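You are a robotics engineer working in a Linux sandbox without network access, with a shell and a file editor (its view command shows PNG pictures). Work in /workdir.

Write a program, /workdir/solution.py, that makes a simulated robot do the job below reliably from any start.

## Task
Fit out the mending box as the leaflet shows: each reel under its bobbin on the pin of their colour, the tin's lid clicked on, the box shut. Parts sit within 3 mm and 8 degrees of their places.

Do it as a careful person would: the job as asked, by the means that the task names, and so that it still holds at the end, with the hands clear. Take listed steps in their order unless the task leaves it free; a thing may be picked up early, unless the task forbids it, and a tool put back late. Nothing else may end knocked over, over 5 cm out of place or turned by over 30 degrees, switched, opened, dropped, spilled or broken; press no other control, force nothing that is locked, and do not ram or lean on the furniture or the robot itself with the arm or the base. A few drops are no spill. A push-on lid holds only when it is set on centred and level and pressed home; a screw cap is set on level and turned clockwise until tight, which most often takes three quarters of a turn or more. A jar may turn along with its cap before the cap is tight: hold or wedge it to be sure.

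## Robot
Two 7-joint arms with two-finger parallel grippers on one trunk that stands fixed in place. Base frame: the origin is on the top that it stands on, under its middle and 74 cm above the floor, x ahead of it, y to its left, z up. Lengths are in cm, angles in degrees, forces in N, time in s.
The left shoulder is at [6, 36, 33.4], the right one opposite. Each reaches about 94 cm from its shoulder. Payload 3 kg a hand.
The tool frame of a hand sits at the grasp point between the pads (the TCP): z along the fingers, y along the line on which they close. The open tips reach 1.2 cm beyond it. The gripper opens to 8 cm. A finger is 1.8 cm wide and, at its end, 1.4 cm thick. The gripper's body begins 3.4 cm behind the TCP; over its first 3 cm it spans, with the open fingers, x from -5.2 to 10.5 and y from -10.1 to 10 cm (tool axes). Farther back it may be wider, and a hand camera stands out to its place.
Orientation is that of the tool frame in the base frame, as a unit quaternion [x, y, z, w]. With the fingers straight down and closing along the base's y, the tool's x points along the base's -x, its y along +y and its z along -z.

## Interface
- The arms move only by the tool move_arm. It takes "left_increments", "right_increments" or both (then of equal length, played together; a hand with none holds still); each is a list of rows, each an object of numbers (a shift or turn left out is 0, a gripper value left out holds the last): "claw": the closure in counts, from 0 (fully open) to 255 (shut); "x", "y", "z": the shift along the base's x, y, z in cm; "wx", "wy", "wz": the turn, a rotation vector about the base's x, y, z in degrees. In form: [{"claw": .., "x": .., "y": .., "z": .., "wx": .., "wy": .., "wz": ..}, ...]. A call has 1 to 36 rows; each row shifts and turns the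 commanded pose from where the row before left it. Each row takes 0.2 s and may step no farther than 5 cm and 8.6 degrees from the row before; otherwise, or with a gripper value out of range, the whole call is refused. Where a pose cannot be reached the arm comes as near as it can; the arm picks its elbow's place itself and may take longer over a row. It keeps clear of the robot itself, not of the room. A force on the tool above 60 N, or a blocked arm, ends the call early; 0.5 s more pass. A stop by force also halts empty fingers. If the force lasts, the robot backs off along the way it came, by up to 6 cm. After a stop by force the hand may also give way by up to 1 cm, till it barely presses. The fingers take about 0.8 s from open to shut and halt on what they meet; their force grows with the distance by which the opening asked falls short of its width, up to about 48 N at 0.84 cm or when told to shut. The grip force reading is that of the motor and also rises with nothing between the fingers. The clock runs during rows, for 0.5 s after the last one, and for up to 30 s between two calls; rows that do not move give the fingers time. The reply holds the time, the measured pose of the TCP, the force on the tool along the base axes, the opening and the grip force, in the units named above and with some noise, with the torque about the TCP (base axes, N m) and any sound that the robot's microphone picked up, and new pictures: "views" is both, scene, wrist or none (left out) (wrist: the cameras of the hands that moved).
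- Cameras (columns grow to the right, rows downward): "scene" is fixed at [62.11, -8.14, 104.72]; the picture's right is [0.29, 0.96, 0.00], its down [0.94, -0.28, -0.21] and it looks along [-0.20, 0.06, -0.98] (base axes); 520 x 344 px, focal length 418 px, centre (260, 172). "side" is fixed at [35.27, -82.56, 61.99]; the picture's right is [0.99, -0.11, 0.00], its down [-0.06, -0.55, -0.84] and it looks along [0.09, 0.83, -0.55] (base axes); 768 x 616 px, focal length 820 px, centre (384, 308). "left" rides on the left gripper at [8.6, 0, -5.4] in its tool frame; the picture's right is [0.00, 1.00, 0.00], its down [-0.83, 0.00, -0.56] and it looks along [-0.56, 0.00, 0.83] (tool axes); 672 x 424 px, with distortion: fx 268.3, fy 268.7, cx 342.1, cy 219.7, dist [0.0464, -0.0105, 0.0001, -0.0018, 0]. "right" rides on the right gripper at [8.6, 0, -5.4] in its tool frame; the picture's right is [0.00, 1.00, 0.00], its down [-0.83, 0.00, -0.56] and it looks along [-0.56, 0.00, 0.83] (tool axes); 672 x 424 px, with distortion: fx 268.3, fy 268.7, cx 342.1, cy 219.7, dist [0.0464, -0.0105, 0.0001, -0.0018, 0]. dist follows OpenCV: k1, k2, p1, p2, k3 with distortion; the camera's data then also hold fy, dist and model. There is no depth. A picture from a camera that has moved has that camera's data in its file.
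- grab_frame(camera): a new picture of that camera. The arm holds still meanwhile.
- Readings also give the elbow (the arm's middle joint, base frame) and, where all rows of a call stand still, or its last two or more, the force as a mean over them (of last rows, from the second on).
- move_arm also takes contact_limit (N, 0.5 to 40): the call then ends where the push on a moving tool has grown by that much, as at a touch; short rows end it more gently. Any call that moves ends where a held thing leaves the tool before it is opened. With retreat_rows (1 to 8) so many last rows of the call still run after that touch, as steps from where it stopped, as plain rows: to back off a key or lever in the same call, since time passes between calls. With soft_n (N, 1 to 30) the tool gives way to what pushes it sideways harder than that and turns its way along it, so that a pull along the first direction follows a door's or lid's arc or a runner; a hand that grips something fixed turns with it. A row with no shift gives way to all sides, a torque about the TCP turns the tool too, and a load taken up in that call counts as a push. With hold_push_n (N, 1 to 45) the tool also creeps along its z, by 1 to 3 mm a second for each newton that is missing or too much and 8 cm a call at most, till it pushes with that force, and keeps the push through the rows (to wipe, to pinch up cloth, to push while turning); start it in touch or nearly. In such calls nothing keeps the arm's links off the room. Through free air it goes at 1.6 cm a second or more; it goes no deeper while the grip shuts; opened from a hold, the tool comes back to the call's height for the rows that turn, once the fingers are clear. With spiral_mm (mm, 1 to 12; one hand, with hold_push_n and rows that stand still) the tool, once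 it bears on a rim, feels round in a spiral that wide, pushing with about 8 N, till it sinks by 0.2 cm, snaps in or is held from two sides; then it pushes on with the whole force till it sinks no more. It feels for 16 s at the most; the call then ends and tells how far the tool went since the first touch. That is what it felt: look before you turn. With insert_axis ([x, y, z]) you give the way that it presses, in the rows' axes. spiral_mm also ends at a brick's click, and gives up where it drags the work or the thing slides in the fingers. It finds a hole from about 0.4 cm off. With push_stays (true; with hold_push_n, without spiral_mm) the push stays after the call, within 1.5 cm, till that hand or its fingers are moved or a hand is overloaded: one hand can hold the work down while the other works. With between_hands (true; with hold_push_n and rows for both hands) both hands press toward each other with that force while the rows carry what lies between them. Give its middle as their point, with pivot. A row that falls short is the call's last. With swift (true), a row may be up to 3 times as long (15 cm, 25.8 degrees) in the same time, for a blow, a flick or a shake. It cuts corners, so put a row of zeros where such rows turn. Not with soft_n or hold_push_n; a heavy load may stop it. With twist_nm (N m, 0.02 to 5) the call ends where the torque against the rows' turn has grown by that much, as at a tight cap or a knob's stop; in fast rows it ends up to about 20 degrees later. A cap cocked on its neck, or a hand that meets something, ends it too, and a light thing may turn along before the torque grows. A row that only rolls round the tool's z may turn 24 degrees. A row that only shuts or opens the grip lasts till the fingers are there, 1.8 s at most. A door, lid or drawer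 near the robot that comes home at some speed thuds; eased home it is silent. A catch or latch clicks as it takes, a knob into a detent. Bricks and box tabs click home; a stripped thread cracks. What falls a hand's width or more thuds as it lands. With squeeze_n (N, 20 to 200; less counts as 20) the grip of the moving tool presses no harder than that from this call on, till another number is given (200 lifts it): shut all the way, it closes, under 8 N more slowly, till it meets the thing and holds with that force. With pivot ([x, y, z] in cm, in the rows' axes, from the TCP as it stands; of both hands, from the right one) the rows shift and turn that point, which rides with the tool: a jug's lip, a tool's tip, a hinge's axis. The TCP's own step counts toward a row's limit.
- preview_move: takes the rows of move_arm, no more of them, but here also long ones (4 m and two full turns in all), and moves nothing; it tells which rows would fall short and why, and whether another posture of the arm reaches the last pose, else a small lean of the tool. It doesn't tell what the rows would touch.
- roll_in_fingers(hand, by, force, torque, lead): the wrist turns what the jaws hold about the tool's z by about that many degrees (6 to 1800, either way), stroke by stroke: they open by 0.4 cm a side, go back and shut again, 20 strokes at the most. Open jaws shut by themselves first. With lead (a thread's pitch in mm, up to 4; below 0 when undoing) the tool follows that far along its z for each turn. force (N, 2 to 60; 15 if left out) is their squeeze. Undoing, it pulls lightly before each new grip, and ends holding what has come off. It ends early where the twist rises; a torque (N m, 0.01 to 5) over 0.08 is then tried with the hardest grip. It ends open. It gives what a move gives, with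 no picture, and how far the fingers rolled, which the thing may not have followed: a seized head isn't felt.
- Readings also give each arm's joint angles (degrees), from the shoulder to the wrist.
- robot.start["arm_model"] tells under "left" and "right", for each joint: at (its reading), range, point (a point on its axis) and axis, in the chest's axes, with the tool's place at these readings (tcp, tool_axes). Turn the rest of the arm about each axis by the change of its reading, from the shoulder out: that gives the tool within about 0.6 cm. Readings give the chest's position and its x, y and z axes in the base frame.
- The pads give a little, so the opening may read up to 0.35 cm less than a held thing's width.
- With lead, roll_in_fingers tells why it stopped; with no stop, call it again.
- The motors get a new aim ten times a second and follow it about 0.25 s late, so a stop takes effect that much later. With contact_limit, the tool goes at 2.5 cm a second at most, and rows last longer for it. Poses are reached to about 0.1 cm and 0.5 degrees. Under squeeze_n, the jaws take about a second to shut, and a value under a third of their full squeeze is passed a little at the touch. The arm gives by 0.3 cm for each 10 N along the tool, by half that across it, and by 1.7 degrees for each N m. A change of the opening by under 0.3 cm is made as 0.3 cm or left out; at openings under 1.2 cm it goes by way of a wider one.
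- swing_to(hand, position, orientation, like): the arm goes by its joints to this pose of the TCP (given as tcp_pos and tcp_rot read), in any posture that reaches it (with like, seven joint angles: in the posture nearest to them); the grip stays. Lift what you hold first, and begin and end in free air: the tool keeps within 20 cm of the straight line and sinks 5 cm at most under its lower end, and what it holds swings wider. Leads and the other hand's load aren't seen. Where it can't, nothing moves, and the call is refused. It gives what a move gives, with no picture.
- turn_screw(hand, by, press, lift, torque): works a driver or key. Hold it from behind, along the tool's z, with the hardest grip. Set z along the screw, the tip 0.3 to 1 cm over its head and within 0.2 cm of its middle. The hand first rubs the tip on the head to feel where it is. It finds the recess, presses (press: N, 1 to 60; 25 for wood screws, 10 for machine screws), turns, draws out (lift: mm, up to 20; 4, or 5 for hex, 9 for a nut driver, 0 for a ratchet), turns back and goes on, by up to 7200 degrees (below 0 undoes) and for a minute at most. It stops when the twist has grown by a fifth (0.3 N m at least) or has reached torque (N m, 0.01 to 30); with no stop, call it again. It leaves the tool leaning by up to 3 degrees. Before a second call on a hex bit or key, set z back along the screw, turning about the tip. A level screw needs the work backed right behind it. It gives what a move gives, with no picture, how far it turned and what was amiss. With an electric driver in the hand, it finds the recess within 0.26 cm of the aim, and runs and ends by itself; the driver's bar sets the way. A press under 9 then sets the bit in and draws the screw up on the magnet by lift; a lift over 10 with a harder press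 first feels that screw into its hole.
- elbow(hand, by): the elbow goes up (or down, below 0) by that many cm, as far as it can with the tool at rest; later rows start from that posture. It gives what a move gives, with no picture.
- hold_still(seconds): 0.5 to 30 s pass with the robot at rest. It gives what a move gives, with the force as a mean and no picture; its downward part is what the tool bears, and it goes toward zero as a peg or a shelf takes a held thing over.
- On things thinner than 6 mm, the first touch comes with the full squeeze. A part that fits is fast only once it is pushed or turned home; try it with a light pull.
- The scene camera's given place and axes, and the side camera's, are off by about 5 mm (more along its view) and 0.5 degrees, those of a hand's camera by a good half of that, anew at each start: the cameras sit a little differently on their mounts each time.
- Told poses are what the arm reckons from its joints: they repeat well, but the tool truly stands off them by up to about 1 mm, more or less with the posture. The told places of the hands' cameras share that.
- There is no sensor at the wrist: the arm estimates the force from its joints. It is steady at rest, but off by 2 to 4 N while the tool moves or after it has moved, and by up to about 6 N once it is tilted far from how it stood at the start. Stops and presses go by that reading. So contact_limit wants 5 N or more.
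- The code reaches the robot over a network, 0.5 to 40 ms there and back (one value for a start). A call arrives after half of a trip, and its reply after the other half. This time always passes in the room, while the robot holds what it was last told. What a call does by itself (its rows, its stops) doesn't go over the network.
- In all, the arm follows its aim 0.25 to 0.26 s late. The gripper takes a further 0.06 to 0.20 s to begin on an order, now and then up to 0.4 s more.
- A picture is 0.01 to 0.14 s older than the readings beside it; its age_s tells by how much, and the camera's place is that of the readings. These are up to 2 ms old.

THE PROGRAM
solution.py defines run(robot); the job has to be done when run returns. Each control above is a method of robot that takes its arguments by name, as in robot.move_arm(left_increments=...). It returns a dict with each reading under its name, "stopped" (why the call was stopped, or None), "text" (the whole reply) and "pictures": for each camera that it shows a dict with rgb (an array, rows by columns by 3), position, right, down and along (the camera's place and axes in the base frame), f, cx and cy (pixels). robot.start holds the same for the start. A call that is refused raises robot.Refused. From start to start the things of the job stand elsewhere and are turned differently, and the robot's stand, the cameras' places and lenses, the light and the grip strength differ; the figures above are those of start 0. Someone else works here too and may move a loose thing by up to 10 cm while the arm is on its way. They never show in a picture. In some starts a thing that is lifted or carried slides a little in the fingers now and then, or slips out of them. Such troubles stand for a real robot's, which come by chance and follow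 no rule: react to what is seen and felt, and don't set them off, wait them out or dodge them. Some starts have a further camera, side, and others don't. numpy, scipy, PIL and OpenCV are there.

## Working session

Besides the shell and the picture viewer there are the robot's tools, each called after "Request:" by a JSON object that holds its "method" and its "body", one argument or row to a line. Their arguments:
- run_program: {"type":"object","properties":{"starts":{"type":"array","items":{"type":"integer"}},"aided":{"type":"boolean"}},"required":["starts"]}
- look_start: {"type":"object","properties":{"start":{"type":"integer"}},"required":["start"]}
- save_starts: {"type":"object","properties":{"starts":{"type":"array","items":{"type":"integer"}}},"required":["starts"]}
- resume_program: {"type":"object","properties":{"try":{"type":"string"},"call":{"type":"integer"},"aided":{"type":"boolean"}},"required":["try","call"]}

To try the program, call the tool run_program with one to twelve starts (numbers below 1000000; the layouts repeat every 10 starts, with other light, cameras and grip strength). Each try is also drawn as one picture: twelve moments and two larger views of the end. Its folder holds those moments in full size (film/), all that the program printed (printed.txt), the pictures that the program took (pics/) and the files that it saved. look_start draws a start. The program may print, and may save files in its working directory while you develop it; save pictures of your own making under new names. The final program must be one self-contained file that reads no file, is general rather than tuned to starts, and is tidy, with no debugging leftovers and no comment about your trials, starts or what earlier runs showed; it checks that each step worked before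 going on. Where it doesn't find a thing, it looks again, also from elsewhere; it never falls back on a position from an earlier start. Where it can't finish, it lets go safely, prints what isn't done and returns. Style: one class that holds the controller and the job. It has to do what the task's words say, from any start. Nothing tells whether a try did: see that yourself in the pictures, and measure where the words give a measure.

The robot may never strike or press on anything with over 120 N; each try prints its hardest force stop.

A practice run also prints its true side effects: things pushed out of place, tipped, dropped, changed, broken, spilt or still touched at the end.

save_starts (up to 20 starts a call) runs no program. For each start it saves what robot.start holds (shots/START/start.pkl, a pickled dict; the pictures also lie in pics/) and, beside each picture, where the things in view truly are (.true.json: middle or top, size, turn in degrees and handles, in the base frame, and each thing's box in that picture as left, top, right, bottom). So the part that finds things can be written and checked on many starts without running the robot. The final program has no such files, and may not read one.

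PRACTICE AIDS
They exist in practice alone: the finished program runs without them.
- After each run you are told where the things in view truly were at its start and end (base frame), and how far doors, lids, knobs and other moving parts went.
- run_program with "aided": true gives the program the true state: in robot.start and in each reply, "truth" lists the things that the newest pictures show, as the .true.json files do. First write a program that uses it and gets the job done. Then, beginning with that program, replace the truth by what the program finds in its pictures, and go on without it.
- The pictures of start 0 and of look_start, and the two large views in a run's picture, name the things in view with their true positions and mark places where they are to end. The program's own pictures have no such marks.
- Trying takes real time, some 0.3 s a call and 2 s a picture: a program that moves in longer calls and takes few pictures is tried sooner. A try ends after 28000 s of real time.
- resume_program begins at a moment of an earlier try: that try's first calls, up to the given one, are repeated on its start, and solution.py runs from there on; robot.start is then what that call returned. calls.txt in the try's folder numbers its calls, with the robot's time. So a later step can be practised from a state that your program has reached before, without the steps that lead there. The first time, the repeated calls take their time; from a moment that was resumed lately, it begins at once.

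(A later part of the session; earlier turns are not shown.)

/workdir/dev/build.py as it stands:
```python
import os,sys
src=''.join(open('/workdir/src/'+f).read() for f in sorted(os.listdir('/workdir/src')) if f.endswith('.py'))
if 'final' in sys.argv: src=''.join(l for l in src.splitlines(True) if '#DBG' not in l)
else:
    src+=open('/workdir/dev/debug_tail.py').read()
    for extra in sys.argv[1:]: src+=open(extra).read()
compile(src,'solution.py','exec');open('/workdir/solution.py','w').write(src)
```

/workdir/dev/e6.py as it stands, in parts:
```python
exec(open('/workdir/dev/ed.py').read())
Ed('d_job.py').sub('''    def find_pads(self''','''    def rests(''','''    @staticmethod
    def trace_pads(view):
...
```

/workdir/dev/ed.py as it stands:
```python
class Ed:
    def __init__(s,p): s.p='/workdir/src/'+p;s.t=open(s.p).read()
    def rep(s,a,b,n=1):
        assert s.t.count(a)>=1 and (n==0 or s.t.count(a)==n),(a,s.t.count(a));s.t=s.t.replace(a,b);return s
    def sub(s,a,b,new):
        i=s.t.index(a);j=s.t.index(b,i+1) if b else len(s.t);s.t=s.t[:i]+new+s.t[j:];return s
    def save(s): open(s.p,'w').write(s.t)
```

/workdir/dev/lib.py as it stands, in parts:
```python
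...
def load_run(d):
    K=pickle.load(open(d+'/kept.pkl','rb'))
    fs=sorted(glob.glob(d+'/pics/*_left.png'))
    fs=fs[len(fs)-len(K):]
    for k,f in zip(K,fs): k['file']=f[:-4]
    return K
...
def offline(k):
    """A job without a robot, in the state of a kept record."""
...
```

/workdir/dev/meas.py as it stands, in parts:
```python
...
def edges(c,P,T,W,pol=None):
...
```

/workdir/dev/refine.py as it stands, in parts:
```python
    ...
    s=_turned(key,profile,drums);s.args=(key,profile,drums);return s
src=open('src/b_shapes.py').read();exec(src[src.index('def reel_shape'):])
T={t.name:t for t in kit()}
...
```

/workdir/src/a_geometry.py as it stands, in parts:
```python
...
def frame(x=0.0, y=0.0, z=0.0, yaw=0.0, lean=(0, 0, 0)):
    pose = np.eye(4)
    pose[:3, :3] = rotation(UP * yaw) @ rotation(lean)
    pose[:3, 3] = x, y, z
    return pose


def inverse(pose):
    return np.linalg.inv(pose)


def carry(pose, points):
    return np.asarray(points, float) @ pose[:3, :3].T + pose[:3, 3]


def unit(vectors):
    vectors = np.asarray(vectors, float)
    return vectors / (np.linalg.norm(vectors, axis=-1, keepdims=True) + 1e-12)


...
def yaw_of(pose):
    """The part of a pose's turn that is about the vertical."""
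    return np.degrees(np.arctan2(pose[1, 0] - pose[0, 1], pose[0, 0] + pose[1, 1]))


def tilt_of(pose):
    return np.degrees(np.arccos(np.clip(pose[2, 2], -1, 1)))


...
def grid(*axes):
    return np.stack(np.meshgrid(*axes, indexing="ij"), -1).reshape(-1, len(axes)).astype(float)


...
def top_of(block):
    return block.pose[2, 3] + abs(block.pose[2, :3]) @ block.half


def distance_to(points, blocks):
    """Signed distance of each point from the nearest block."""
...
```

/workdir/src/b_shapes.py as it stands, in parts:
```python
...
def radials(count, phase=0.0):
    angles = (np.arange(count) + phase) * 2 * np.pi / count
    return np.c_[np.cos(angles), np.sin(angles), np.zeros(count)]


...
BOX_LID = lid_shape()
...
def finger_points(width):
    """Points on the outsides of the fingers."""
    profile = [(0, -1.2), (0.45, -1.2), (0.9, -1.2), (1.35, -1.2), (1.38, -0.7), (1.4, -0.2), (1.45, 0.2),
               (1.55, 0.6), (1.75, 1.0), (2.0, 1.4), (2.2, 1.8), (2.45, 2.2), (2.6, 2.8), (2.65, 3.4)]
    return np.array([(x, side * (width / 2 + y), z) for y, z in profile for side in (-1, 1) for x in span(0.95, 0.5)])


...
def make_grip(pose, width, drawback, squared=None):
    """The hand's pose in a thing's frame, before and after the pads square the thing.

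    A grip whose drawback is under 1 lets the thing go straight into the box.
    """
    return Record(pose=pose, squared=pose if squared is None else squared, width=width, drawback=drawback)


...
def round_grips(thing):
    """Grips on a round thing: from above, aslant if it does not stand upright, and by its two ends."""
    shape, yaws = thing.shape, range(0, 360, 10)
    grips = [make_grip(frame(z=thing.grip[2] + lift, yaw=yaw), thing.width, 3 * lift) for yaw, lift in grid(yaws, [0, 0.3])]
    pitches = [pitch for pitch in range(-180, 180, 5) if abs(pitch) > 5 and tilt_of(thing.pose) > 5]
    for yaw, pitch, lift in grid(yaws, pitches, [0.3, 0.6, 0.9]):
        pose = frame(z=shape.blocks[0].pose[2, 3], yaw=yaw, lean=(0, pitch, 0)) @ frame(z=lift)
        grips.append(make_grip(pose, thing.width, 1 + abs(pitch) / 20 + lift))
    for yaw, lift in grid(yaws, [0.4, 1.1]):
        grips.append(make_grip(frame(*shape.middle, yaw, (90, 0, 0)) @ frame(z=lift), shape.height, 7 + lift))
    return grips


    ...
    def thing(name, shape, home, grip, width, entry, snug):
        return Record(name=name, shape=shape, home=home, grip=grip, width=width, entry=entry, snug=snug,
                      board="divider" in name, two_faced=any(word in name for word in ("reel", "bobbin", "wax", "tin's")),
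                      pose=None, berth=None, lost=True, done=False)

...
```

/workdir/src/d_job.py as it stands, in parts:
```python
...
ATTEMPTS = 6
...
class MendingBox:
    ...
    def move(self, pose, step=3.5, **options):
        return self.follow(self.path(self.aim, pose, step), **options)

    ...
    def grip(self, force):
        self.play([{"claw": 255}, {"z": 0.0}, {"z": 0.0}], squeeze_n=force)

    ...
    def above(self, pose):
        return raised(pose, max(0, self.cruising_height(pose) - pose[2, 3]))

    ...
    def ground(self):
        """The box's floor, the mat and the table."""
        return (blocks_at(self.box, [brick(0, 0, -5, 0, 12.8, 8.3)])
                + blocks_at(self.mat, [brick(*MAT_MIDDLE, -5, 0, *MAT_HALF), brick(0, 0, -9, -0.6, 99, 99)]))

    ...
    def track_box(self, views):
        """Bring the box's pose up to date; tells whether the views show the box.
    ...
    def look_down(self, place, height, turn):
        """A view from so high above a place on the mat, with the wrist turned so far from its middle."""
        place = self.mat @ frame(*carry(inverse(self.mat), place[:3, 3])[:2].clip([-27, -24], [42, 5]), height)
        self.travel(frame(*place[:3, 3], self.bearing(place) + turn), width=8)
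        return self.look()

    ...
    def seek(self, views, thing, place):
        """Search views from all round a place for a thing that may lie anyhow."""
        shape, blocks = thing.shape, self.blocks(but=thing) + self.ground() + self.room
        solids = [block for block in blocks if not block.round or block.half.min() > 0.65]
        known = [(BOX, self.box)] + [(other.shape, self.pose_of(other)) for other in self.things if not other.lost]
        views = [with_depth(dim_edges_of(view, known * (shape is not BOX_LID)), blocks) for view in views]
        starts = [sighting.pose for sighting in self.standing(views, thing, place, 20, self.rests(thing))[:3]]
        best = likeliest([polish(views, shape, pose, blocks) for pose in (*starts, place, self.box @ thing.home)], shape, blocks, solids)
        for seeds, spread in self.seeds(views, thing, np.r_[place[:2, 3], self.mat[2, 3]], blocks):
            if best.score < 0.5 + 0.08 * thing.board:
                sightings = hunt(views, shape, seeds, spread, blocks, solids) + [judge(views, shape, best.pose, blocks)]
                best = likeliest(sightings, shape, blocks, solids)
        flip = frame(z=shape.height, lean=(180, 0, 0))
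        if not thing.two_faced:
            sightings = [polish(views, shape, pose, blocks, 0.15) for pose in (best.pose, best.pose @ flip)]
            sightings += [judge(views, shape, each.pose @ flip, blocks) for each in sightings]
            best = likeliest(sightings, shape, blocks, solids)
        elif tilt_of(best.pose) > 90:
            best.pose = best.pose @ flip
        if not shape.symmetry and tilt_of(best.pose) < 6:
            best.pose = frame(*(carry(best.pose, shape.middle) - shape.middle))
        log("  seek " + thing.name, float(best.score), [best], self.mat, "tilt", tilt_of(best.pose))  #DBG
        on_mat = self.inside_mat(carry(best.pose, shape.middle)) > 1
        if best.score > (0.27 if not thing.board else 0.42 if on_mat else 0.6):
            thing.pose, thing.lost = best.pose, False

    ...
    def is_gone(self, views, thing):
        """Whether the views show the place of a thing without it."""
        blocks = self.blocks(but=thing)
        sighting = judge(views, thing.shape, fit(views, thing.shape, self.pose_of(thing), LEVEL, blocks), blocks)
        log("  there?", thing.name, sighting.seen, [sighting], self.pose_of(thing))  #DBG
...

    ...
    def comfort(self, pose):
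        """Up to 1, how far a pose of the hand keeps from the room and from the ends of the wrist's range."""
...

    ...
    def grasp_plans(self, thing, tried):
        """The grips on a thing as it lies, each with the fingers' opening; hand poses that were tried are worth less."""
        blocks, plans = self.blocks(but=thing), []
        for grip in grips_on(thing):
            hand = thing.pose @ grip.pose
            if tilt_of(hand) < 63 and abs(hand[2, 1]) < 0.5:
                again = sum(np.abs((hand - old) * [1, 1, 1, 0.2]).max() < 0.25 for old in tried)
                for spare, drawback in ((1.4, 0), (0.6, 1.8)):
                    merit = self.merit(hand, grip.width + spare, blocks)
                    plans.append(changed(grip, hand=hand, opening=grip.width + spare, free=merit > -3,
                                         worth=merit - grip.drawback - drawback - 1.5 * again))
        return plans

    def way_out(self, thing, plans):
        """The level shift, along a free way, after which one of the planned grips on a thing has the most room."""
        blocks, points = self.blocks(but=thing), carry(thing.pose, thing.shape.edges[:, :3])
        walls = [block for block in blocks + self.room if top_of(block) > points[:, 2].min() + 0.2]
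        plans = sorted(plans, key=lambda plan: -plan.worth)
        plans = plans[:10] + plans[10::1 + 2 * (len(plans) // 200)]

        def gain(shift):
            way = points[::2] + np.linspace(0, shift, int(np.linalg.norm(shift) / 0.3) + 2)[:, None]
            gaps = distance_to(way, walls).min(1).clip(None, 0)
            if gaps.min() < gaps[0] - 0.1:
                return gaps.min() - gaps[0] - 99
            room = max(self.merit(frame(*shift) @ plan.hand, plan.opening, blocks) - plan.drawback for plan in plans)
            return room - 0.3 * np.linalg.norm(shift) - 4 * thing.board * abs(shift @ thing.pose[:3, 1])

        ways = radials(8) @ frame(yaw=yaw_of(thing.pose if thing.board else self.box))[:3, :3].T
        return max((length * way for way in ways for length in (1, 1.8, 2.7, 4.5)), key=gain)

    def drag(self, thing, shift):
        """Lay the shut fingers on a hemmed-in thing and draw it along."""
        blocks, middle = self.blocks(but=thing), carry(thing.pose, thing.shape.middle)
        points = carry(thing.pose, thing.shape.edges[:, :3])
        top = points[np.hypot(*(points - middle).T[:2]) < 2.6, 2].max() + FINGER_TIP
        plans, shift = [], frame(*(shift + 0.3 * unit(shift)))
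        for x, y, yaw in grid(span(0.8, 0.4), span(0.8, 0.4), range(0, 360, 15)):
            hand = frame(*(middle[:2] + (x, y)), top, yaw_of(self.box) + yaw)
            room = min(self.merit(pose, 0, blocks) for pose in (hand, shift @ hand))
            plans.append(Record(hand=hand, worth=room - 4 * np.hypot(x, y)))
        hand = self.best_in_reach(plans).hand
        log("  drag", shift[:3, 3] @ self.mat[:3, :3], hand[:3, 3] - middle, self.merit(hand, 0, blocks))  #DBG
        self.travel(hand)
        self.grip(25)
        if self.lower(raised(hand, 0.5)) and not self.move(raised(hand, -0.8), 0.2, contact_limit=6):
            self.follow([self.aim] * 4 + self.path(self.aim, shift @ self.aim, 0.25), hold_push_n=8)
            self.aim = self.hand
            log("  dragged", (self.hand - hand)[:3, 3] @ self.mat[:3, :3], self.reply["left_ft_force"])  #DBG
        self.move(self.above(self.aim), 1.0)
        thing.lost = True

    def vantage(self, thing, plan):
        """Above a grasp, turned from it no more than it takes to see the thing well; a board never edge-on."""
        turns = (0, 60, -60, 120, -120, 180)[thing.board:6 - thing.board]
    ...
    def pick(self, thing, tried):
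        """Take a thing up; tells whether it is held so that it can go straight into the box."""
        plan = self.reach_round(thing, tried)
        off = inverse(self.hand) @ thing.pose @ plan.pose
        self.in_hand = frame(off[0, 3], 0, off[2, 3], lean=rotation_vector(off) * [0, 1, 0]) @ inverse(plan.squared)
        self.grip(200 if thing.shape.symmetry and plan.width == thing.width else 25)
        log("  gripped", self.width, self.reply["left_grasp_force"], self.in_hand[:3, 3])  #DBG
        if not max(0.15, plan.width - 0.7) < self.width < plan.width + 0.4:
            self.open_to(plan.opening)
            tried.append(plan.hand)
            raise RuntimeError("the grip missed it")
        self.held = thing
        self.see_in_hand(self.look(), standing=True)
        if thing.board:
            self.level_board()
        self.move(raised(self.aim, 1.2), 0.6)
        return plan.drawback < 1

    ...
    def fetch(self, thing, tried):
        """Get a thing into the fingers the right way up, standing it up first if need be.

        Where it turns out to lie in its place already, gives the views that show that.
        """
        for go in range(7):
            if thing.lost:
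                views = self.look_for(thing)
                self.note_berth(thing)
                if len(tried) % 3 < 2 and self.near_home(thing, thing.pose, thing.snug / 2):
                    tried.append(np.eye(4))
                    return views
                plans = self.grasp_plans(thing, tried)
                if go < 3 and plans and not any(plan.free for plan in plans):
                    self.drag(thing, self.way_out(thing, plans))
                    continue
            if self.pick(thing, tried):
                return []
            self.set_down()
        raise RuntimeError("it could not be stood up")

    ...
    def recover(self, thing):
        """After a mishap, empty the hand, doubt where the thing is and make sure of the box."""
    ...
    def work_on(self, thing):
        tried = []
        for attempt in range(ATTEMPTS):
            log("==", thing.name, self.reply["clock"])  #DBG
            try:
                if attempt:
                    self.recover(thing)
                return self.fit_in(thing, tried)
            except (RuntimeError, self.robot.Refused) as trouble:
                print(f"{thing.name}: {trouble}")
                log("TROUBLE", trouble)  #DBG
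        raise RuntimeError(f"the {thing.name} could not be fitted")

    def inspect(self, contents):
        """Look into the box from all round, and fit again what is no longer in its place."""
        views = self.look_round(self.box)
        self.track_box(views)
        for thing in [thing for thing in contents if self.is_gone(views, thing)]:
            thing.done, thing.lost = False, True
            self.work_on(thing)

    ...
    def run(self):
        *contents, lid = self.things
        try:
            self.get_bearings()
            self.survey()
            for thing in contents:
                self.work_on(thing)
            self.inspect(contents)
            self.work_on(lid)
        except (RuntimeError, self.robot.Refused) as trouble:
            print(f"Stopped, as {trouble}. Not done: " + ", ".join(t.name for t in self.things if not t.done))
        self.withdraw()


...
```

```bash
cd /workdir; rm -rf old/src5; cp -r src old/src5; cat > dev/e1.py <<'E'
exec(open('/workdir/dev/ed.py').read())
Ed('b_shapes.py').rep('''    grips = [make_grip(frame(z=thing.grip[2] + lift, yaw=yaw), thing.width, 3 * lift) for yaw, lift in grid(yaws, [0, 0.3])]
''','''    grips = [make_grip(frame(z=thing.grip[2] + lift, yaw=yaw) @ frame(aside), thing.width, 3 * (lift + abs(aside)))
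             for yaw, lift, aside in grid(yaws, [0, 0.3, 0.5], [0, -0.45, 0.45])]
''').save()
Ed('d_job.py').rep('''                for spare, drawback in ((1.4, 0), (0.6, 1.8)):
                    merit = self.merit(hand, grip.width + spare, blocks)
''','''                shut = self.merit(hand, grip.width, blocks)
                for spare, drawback in ((1.4, 0), (0.6, 1.8)):
                    merit = min(shut, self.merit(hand, grip.width + spare, blocks))
''').rep('''plan.width + 0.4:''','''plan.width + 0.3:''').rep('''        return max((length * way for way in ways for length in (1, 1.8, 2.7, 4.5)), key=gain)
''','''        return max([np.zeros(3)] + [length * way for way in ways for length in (0.6, 1.1, 1.8, 2.7, 4.5)], key=gain)
''').rep('''frame(*(shift + 0.3 * unit(shift)))''','''frame(*(shift + 0.2 * unit(shift)))''').rep('''        self.move(self.above(self.aim), 1.0)
        thing.lost = True

    def vantage''','''        self.move(self.above(self.aim), 1.0)
        thing.lost = True
        self.track_box([self.look_down(self.box, 13, 45)])

    def vantage''').rep('''                if go < 3 and plans and not any(plan.free for plan in plans):
                    self.drag(thing, self.way_out(thing, plans))
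                    continue
''','''                if go < 3 and plans and not any(plan.free for plan in plans):
                    shift = self.way_out(thing, plans)
                    if shift.any():
                        self.drag(thing, shift)
                        continue
''').rep('''                if attempt:
                    self.recover(thing)
''','''                if attempt:
                    self.recover(thing)
                if attempt == ATTEMPTS // 2 and thing.shape is not BOX_LID:
                    self.inspect()
''').rep('''    def inspect(self, contents):''','''    def inspect(self):''').rep('''[thing for thing in contents if self.is_gone(views, thing)]''','''[thing for thing in self.things if thing.done and self.is_gone(views, thing)]''').rep('self.inspect(contents)','self.inspect()').save()
E
python3 dev/e1.py; cat > dev/t14.py <<'E'
exec(open('/workdir/dev/lib.py').read())
for d,i,name in (('015_start1',92,'red bobbin'),('015_start1',104,'red bobbin'),('015_start1',156,'yellow bobbin'),('015_start1',164,'yellow bobbin'),('015_start1',248,'yellow bobbin'),('015_start2',98,'yellow bobbin'),('015_start2',116,'green bobbin'),('015_start4',93,'yellow bobbin'),('015_start5',128,'green bobbin'),('015_start6',37,'red reel'),('015_start6',155,'pincushion'),('015_start6',53,'yellow reel')):
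    K=load_run('runs/'+d);j=offline(K[i+1]);t=j.T[name];t.lost=False;t0=time.time()
    P=j.grasp_plans(t,[]);b=max(P,key=lambda p:p.worth)
    print(d,i,(inverse(j.box)@t.pose)[:3,3],round(tilt_of(t.pose)),len(P),'worth %.1f db %.1f tilt %.0f open %.1f'%(b.worth,b.drawback,tilt_of(b.hand),b.opening),b.pose[:3,3],round(tilt_of(b.pose)),b.free,round(time.time()-t0,1))
    if not any(p.free for p in P):
        s=j.way_out(t,P);t.pose=frame(*s)@t.pose;b=max(j.grasp_plans(t,[]),key=lambda p:p.worth)
        print('   shift',s@j.mat[:3,:3],'worth %.1f db %.1f tilt %.0f'%(b.worth,b.drawback,tilt_of(b.hand)),b.pose[:3,3],b.free,round(time.time()-t0,1))
E
python3 dev/t14.py
```

```text
015_start1 92 [ 7.89  2.24 -0.05] 0 648 worth -9.9 db 1.4 tilt 0 open 3.5 [ 0.29 -0.34  1.35] 0 False 3.3
   shift [ 0.  -1.1  0. ] worth -0.9 db 2.8 tilt 0 [-0.29  0.34  1.85] True 9.5
015_start1 104 [ 7.9   0.87 -0.07] 0 648 worth -0.7 db 2.8 tilt 0 open 3.5 [-0.29  0.34  1.85] 0 True 3.4
015_start1 156 [-0.46  1.53 -0.06] 0 648 worth -1.4 db 1.5 tilt 0 open 2.7 [0.   0.   1.85] 0 True 3.7
015_start1 164 [-2.51  2.15 -0.03] 0 648 worth -8.4 db 0.0 tilt 0 open 3.5 [0.   0.   1.35] 0 False 3.5
   shift [0. 0. 0.] worth -8.4 db 0.0 tilt 0 [0.   0.   1.35] False 9.8
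015_start1 248 [-2.82  2.16 -0.04] 0 648 worth -8.4 db 0.0 tilt 0 open 3.5 [0.   0.   1.35] 0 False 3.2
   shift [0. 0. 0.] worth -8.4 db 0.0 tilt 0 [0.   0.   1.35] False 10.5
015_start2 98 [ 2.55  1.31 -0.03] 0 648 worth -8.3 db 1.5 tilt 0 open 3.5 [0.   0.   1.85] 0 False 3.7
   shift [0. 0. 0.] worth -8.3 db 1.5 tilt 0 [0.   0.   1.85] False 10.1
015_start2 116 [7.92 1.71 0.01] 0 648 worth -0.9 db 2.2 tilt 0 open 3.5 [ 0.29 -0.34  1.65] 0 True 3.4
015_start4 93 [-0.83  5.38 -0.06] 0 648 worth -10.6 db 0.0 tilt 0 open 3.5 [0.   0.   1.35] 0 False 3.4
   shift [-0.6  0.   0. ] worth -10.3 db 0.0 tilt 0 [0.   0.   1.35] False 11.0
015_start5 128 [8.02 1.64 0.03] 0 648 worth -8.5 db 0.9 tilt 0 open 3.5 [0.   0.   1.65] 0 False 3.4
   shift [-2.7 -0.   0. ] worth -8.0 db 1.5 tilt 0 [0.   0.   1.85] False 12.3
015_start6 37 [8.91 5.4  0.04] 0 648 worth -1.0 db 0.0 tilt 0 open 3.1 [0. 0. 3.] 0 True 3.4
015_start6 155 [-0.55 -5.16  2.11] 87 1804 worth -13.4 db 3.8 tilt 37 open 5.7 [0.   0.23 1.29] 50 False 12.9
   shift [-1.27 -1.27  0.  ] worth -10.7 db 5.5 tilt 10 [0.05 0.29 1.13] False 44.1
015_start6 53 [17.78  6.32 -0.51] 0 648 worth 4.5 db 0.0 tilt 0 open 3.9 [0. 0. 3.] 0 True 2.5
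```

```bash
cd /workdir; grep -n "def distance_to" -A22 src/a_geometry.py; cat > dev/e1.py <<'E'
exec(open('/workdir/dev/ed.py').read())
Ed('d_job.py').sub('    def way_out','    def drag','''    def way_out(self, thing, plans):
        """The level shift, along a free way, after which one of the planned grips on a thing has the most room."""
        blocks, points = self.blocks(but=thing), carry(thing.pose, thing.shape.edges[:, :3])
        walls = [block for block in blocks + self.room
                 if top_of(block) > points[:, 2].min() + 0.2 and distance_to(points, [block]).min() < 8]
        plans = [plan for plan in plans if plan.opening < plan.width + 1 and self.merit(plan.hand, plan.opening, []) > 0]
        fingers = np.array([carry(plan.hand, finger_points(plan.opening)[::2]) for plan in plans])
        drawbacks = np.array([plan.drawback for plan in plans])

        def gain(shift):
            way = points[::2] + np.linspace(0, shift, int(np.linalg.norm(shift) / 0.3) + 2)[:, None]
            gaps = distance_to(way, walls).min(1).clip(None, 0)
            if gaps.min() < gaps[0] - 0.1 or not plans:
                return -np.inf
            order = np.argsort(drawbacks - 20 * distance_to(fingers + shift, walls).min(1).clip(None, 0.5))
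            roomy = [plans[i] for i in (*order[:12], *order[12:200:10])]
            room = max(self.merit(frame(*shift) @ plan.hand, plan.opening, blocks) - plan.drawback for plan in roomy)
            return room - 0.3 * np.linalg.norm(shift) - 4 * thing.board * abs(shift @ thing.pose[:3, 1])

        ways = radials(16) @ frame(yaw=yaw_of(thing.pose if thing.board else self.box))[:3, :3].T
        return max([np.zeros(3)] + [length * way for way in ways for length in (0.6, 1.1, 1.6, 2.2, 3, 4.5)], key=gain)

''').rep('''frame(*(carry(best.pose, shape.middle) - shape.middle))''','''frame(*(carry(best.pose, shape.middle) - shape.middle), yaw_of(self.box))''').save()
E
python3 dev/e1.py; grep -n "def drag" src/d_job.py; sed -i "s/('015_start6',53,'yellow reel'))/('012_start27',16,'long divider'),('012_start27',20,'long divider'),('011_start6',27,'long divider'),('012_start28',22,'first short divider'),('012_start28',45,'first short divider'),('012_start28',52,'first short divider'),('011_start0',36,'second short divider'))/; s/t.lost=False;t0/t.lost=False;t.pose=t.pose@frame(yaw=yaw_of(j.box)*(tilt_of(t.pose)<.01 and not t.board));t0/" dev/t14.py;  python3 dev/t14.py
```

```text
116:def distance_to(points, blocks):
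117-    """Signed distance of each point from the nearest block."""
118-    nearest = np.full(np.shape(points)[:-1], 99.0)
119-    for block in blocks:
120-        local = np.abs((points - block.pose[:3, 3]) @ block.pose[:3, :3])
121-        if block.round:
122-            local = np.stack([np.hypot(local[..., 0], local[..., 1]), local[..., 2]], -1)
123-        beyond = local - block.half[-local.shape[-1]:]
124-        gap = np.linalg.norm(np.maximum(beyond, 0), axis=-1) + np.minimum(beyond.max(-1), 0)
125-        nearest = np.minimum(nearest, gap)
126-    return nearest
127-
128-
129-def free_way(eye, points, blocks, margin):
130-    """The share of the way from the eye to each point that lies before the first block, grown by the margin."""
131-    share = np.ones(len(points))
132-    for block in blocks:
133-        start = (eye - block.pose[:3, 3]) @ block.pose[:3, :3]
134-        way = (points - eye) @ block.pose[:3, :3] + 1e-9
135-        half = np.maximum(block.half + margin, 0.01)
136-        enter = ((-np.sign(way) * half - start) / way).max(1)
137-        leave = ((np.sign(way) * half - start) / way).min(1)
138-        if block.round:
494:    def drag(self, thing, shift):
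015_start1 92 [ 7.89  2.24 -0.05] 0 648 worth -9.9 db 1.4 tilt 0 open 3.5 [-0.   -0.45  1.35] 0 False 3.3
   shift [ 0.  -0.6  0. ] worth 0.2 db 1.5 tilt 0 [0.   0.   1.85] True 9.8
015_start1 104 [ 7.9   0.87 -0.07] 0 648 worth -0.7 db 2.8 tilt 0 open 3.5 [0.   0.45 1.85] 0 True 3.7
015_start1 156 [-0.46  1.53 -0.06] 0 648 worth -1.4 db 1.5 tilt 0 open 2.7 [0.   0.   1.85] 0 True 4.2
015_start1 164 [-2.51  2.15 -0.03] 0 648 worth -8.4 db 0.0 tilt 0 open 3.5 [0.   0.   1.35] 0 False 3.9
   shift [ 2.02 -0.87  0.  ] worth -1.3 db 1.5 tilt 0 [0.   0.   1.85] True 10.7
015_start1 248 [-2.82  2.16 -0.04] 0 648 worth -8.4 db 0.0 tilt 0 open 3.5 [0.   0.   1.35] 0 False 3.8
   shift [ 2.2  -0.03  0.  ] worth -1.5 db 1.5 tilt 0 [0.   0.   1.85] True 10.5
015_start2 98 [ 2.55  1.31 -0.03] 0 648 worth -8.0 db 1.5 tilt 0 open 3.5 [0.   0.   1.85] 0 False 3.5
   shift [-2.2 -0.   0. ] worth -1.1 db 1.5 tilt 0 [0.   0.   1.85] True 8.6
015_start2 116 [7.92 1.71 0.01] 0 648 worth -0.7 db 2.2 tilt 0 open 3.5 [-0.   -0.45  1.65] 0 True 3.3
015_start4 93 [-0.83  5.38 -0.06] 0 648 worth -10.6 db 0.0 tilt 0 open 3.5 [0.   0.   1.35] 0 False 3.7
   shift [0.43 0.42 0.  ] worth -1.7 db 1.5 tilt 0 [0.   0.   1.85] True 10.4
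015_start5 128 [8.02 1.64 0.03] 0 648 worth 0.6 db 0.9 tilt 0 open 3.5 [0.   0.   1.65] 0 True 3.3
015_start6 37 [8.91 5.4  0.04] 0 648 worth -0.8 db 0.0 tilt 0 open 3.1 [0. 0. 3.] 0 True 3.3
015_start6 155 [-0.55 -5.16  2.11] 87 1804 worth -13.4 db 3.8 tilt 37 open 5.7 [0.   0.23 1.29] 50 False 13.0
   shift [-2.03 -0.84  0.  ] worth 0.1 db 4.2 tilt 42 [0.   0.64 1.74] True 46.0
012_start27 16 [-0.02 -9.18 -0.46] 1 80 worth -10.1 db 0.0 tilt 1 open 1.8 [0.  0.  2.6] 0 False 0.5
   shift [ 4.5 -0.   0. ] worth 1.6 db 2.6 tilt 1 [10.65 -0.    2.6 ] True 5.1
012_start27 20 [-0.04 -9.17 -0.21] 91 1020 worth -20.7 db 4.0 tilt 4 open 4.4 [0.   1.02 1.55] 87 False 5.3
   shift [0. 0. 0.] worth -20.7 db 4.0 tilt 4 [0.   1.02 1.55] False 11.1
011_start6 27 [ 0.07 -5.49  0.79] 92 1020 worth -12.6 db 4.0 tilt 5 open 4.4 [-0.   -1.02  1.55] 87 False 4.8
   shift [-0.02  1.1   0.  ] worth -1.1 db 4.8 tilt 5 [ 3.55 -1.02  1.55] True 10.7
012_start28 22 [  2.39 -10.54   2.42] 79 900 worth 0.2 db 3.1 tilt 24 open 4.4 [ 6.15 -0.5   1.5 ] 90 True 4.8
012_start28 45 [ 10.91 -17.58   0.61] 107 800 worth -3.6 db 6.0 tilt 1 open 3.6 [ 3.18 -0.61  1.3 ] 108 True 3.2
012_start28 52 [ 10.99 -16.84   2.53] 180 80 worth 2.7 db 2.0 tilt 0 open 1.8 [ 1.7 -0.   0.4] 180 True 0.4Traceback (most recent call last):
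  File "/workdir/dev/t14.py", line 3, in <module>
    K=load_run('runs/'+d);j=offline(K[i+1]);t=j.T[name];t.lost=False;t.pose=t.pose@frame(yaw=yaw_of(j.box)*(tilt_of(t.pose)<.01 and not t.board));t0=time.time()
                                    ~^^^^^
IndexError: list index out of range
```

```bash
cd /workdir; cat > dev/t16.py <<'E'
exec(open('/workdir/dev/lib.py').read())
K=load_run('runs/012_start27');j=offline(K[21]);t=j.T['long divider'];t.lost=False
P=j.grasp_plans(t,[])
print(len([p for p in P if j.merit(p.hand,p.opening,[])>0]), (inverse(j.box)@t.pose).round(2), [ (inverse(j.box)@f.pose)[:3,3] for f in j.feet[:4]])
blocks, points = j.blocks(but=t), carry(t.pose, t.shape.edges[:, :3])
walls = [block for block in blocks + j.room if top_of(block) > points[:, 2].min() + 0.2 and distance_to(points, [block]).min() < 8]
for way in radials(8)@frame(yaw=yaw_of(t.pose))[:3,:3].T:
  for L in (1.1,4.5):
    shift=L*way
    w = points[::2] + np.linspace(0, shift, int(np.linalg.norm(shift) / 0.3) + 2)[:, None]
    gaps = distance_to(w, walls).min(1).clip(None, 0)
    if gaps.min()>gaps[0]-.1:
        m=[j.merit(frame(*shift)@p.hand,p.opening,blocks)-p.drawback for p in P[1::2]]
        print(shift@j.box[:3,:3],gaps[0],gaps.min(),max(m))
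E
python3 dev/t16.py
```

```text
0 [[ 1.    0.    0.01 -0.04]
 [ 0.01 -0.01 -1.   -9.17]
 [-0.    1.   -0.01 -0.21]
 [ 0.    0.    0.    1.  ]] [array([ -5.53, -13.55,  -0.14]), array([ -5.53, -12.55,  -0.14]), array([  5.47, -13.57,  -0.14]), array([  5.47, -12.57,  -0.14])]
[1.1 0.  0. ] 0.0 0.0 -20.7982239931633
[4.5  0.02 0.  ] 0.0 0.0 -0.3810722108281368
[0.77 0.78 0.  ] 0.0 0.0 -19.252280129614515
[-0.78  0.77  0.  ] 0.0 0.0 -19.275667286775732
[-1.1 -0.   0. ] 0.0 0.0 -20.79369153465583
[-4.5  -0.02  0.  ] 0.0 0.0 -2.0827820101224717
```

```bash
cd /workdir; cat > dev/e1.py <<'E'
exec(open('/workdir/dev/ed.py').read())
Ed('d_job.py').rep(''' and self.merit(plan.hand, plan.opening, []) > 0]''',''' and self.comfort(plan.hand) > -3]''').rep('''            order = np.argsort(drawbacks - 20 * distance_to(fingers + shift, walls).min(1).clip(None, 0.5))
''','''            sides, below = (distance_to(fingers + shift, some).min(1) for some in (walls, self.ground()))
            order = np.argsort(drawbacks - 20 * sides.clip(None, 0.5) + 20 * (below < 0.07))
''').save()
E
python3 dev/e1.py; sed -i "s/,('011_start0',36,'second short divider')//" dev/t14.py;  python3 dev/t14.py | grep shift
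```

```text
   shift [ 0.  -0.6  0. ] worth 0.2 db 1.5 tilt 0 [0.   0.   1.85] True 9.5
   shift [ 2.02 -0.87  0.  ] worth -1.3 db 1.5 tilt 0 [0.   0.   1.85] True 9.8
   shift [ 2.2  -0.03  0.  ] worth -1.5 db 1.5 tilt 0 [0.   0.   1.85] True 10.2
   shift [-2.2 -0.   0. ] worth -1.1 db 1.5 tilt 0 [0.   0.   1.85] True 9.0
   shift [0.43 0.42 0.  ] worth -1.7 db 1.5 tilt 0 [0.   0.   1.85] True 10.7
   shift [-2.03 -0.84  0.  ] worth 0.1 db 4.2 tilt 42 [0.   0.64 1.74] True 48.7
   shift [ 4.5 -0.   0. ] worth 1.6 db 2.6 tilt 1 [10.65 -0.    2.6 ] True 4.1
   shift [4.5  0.02 0.  ] worth -0.7 db 5.1 tilt 1 [10.65  1.1   1.5 ] True 14.4
   shift [-0.02  1.1   0.  ] worth -1.1 db 4.8 tilt 5 [ 3.55 -1.02  1.55] True 10.4
```

```bash
cd /workdir; python3 dev/build.py; tail -5 solution.py
```

```text
                      mount=job.mount, told_mount=job.told_mount, joints=job.reply["left_joint angles"],
                      clock=job.reply["clock"], held=job.held and job.held.name, wall=time.time() - _T0,
                      in_hand=None if job.in_hand is None else job.in_hand.copy(),
                      poses={t.name: t.pose for t in job.things}, lost=[t.name for t in job.things if t.lost], aim=job.aim, feet=job.feet, truth=job.reply.get("truth"), done=[t.name for t in job.things if t.done]))
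    pickle.dump(_KEPT, open("kept.pkl", "wb"))
```

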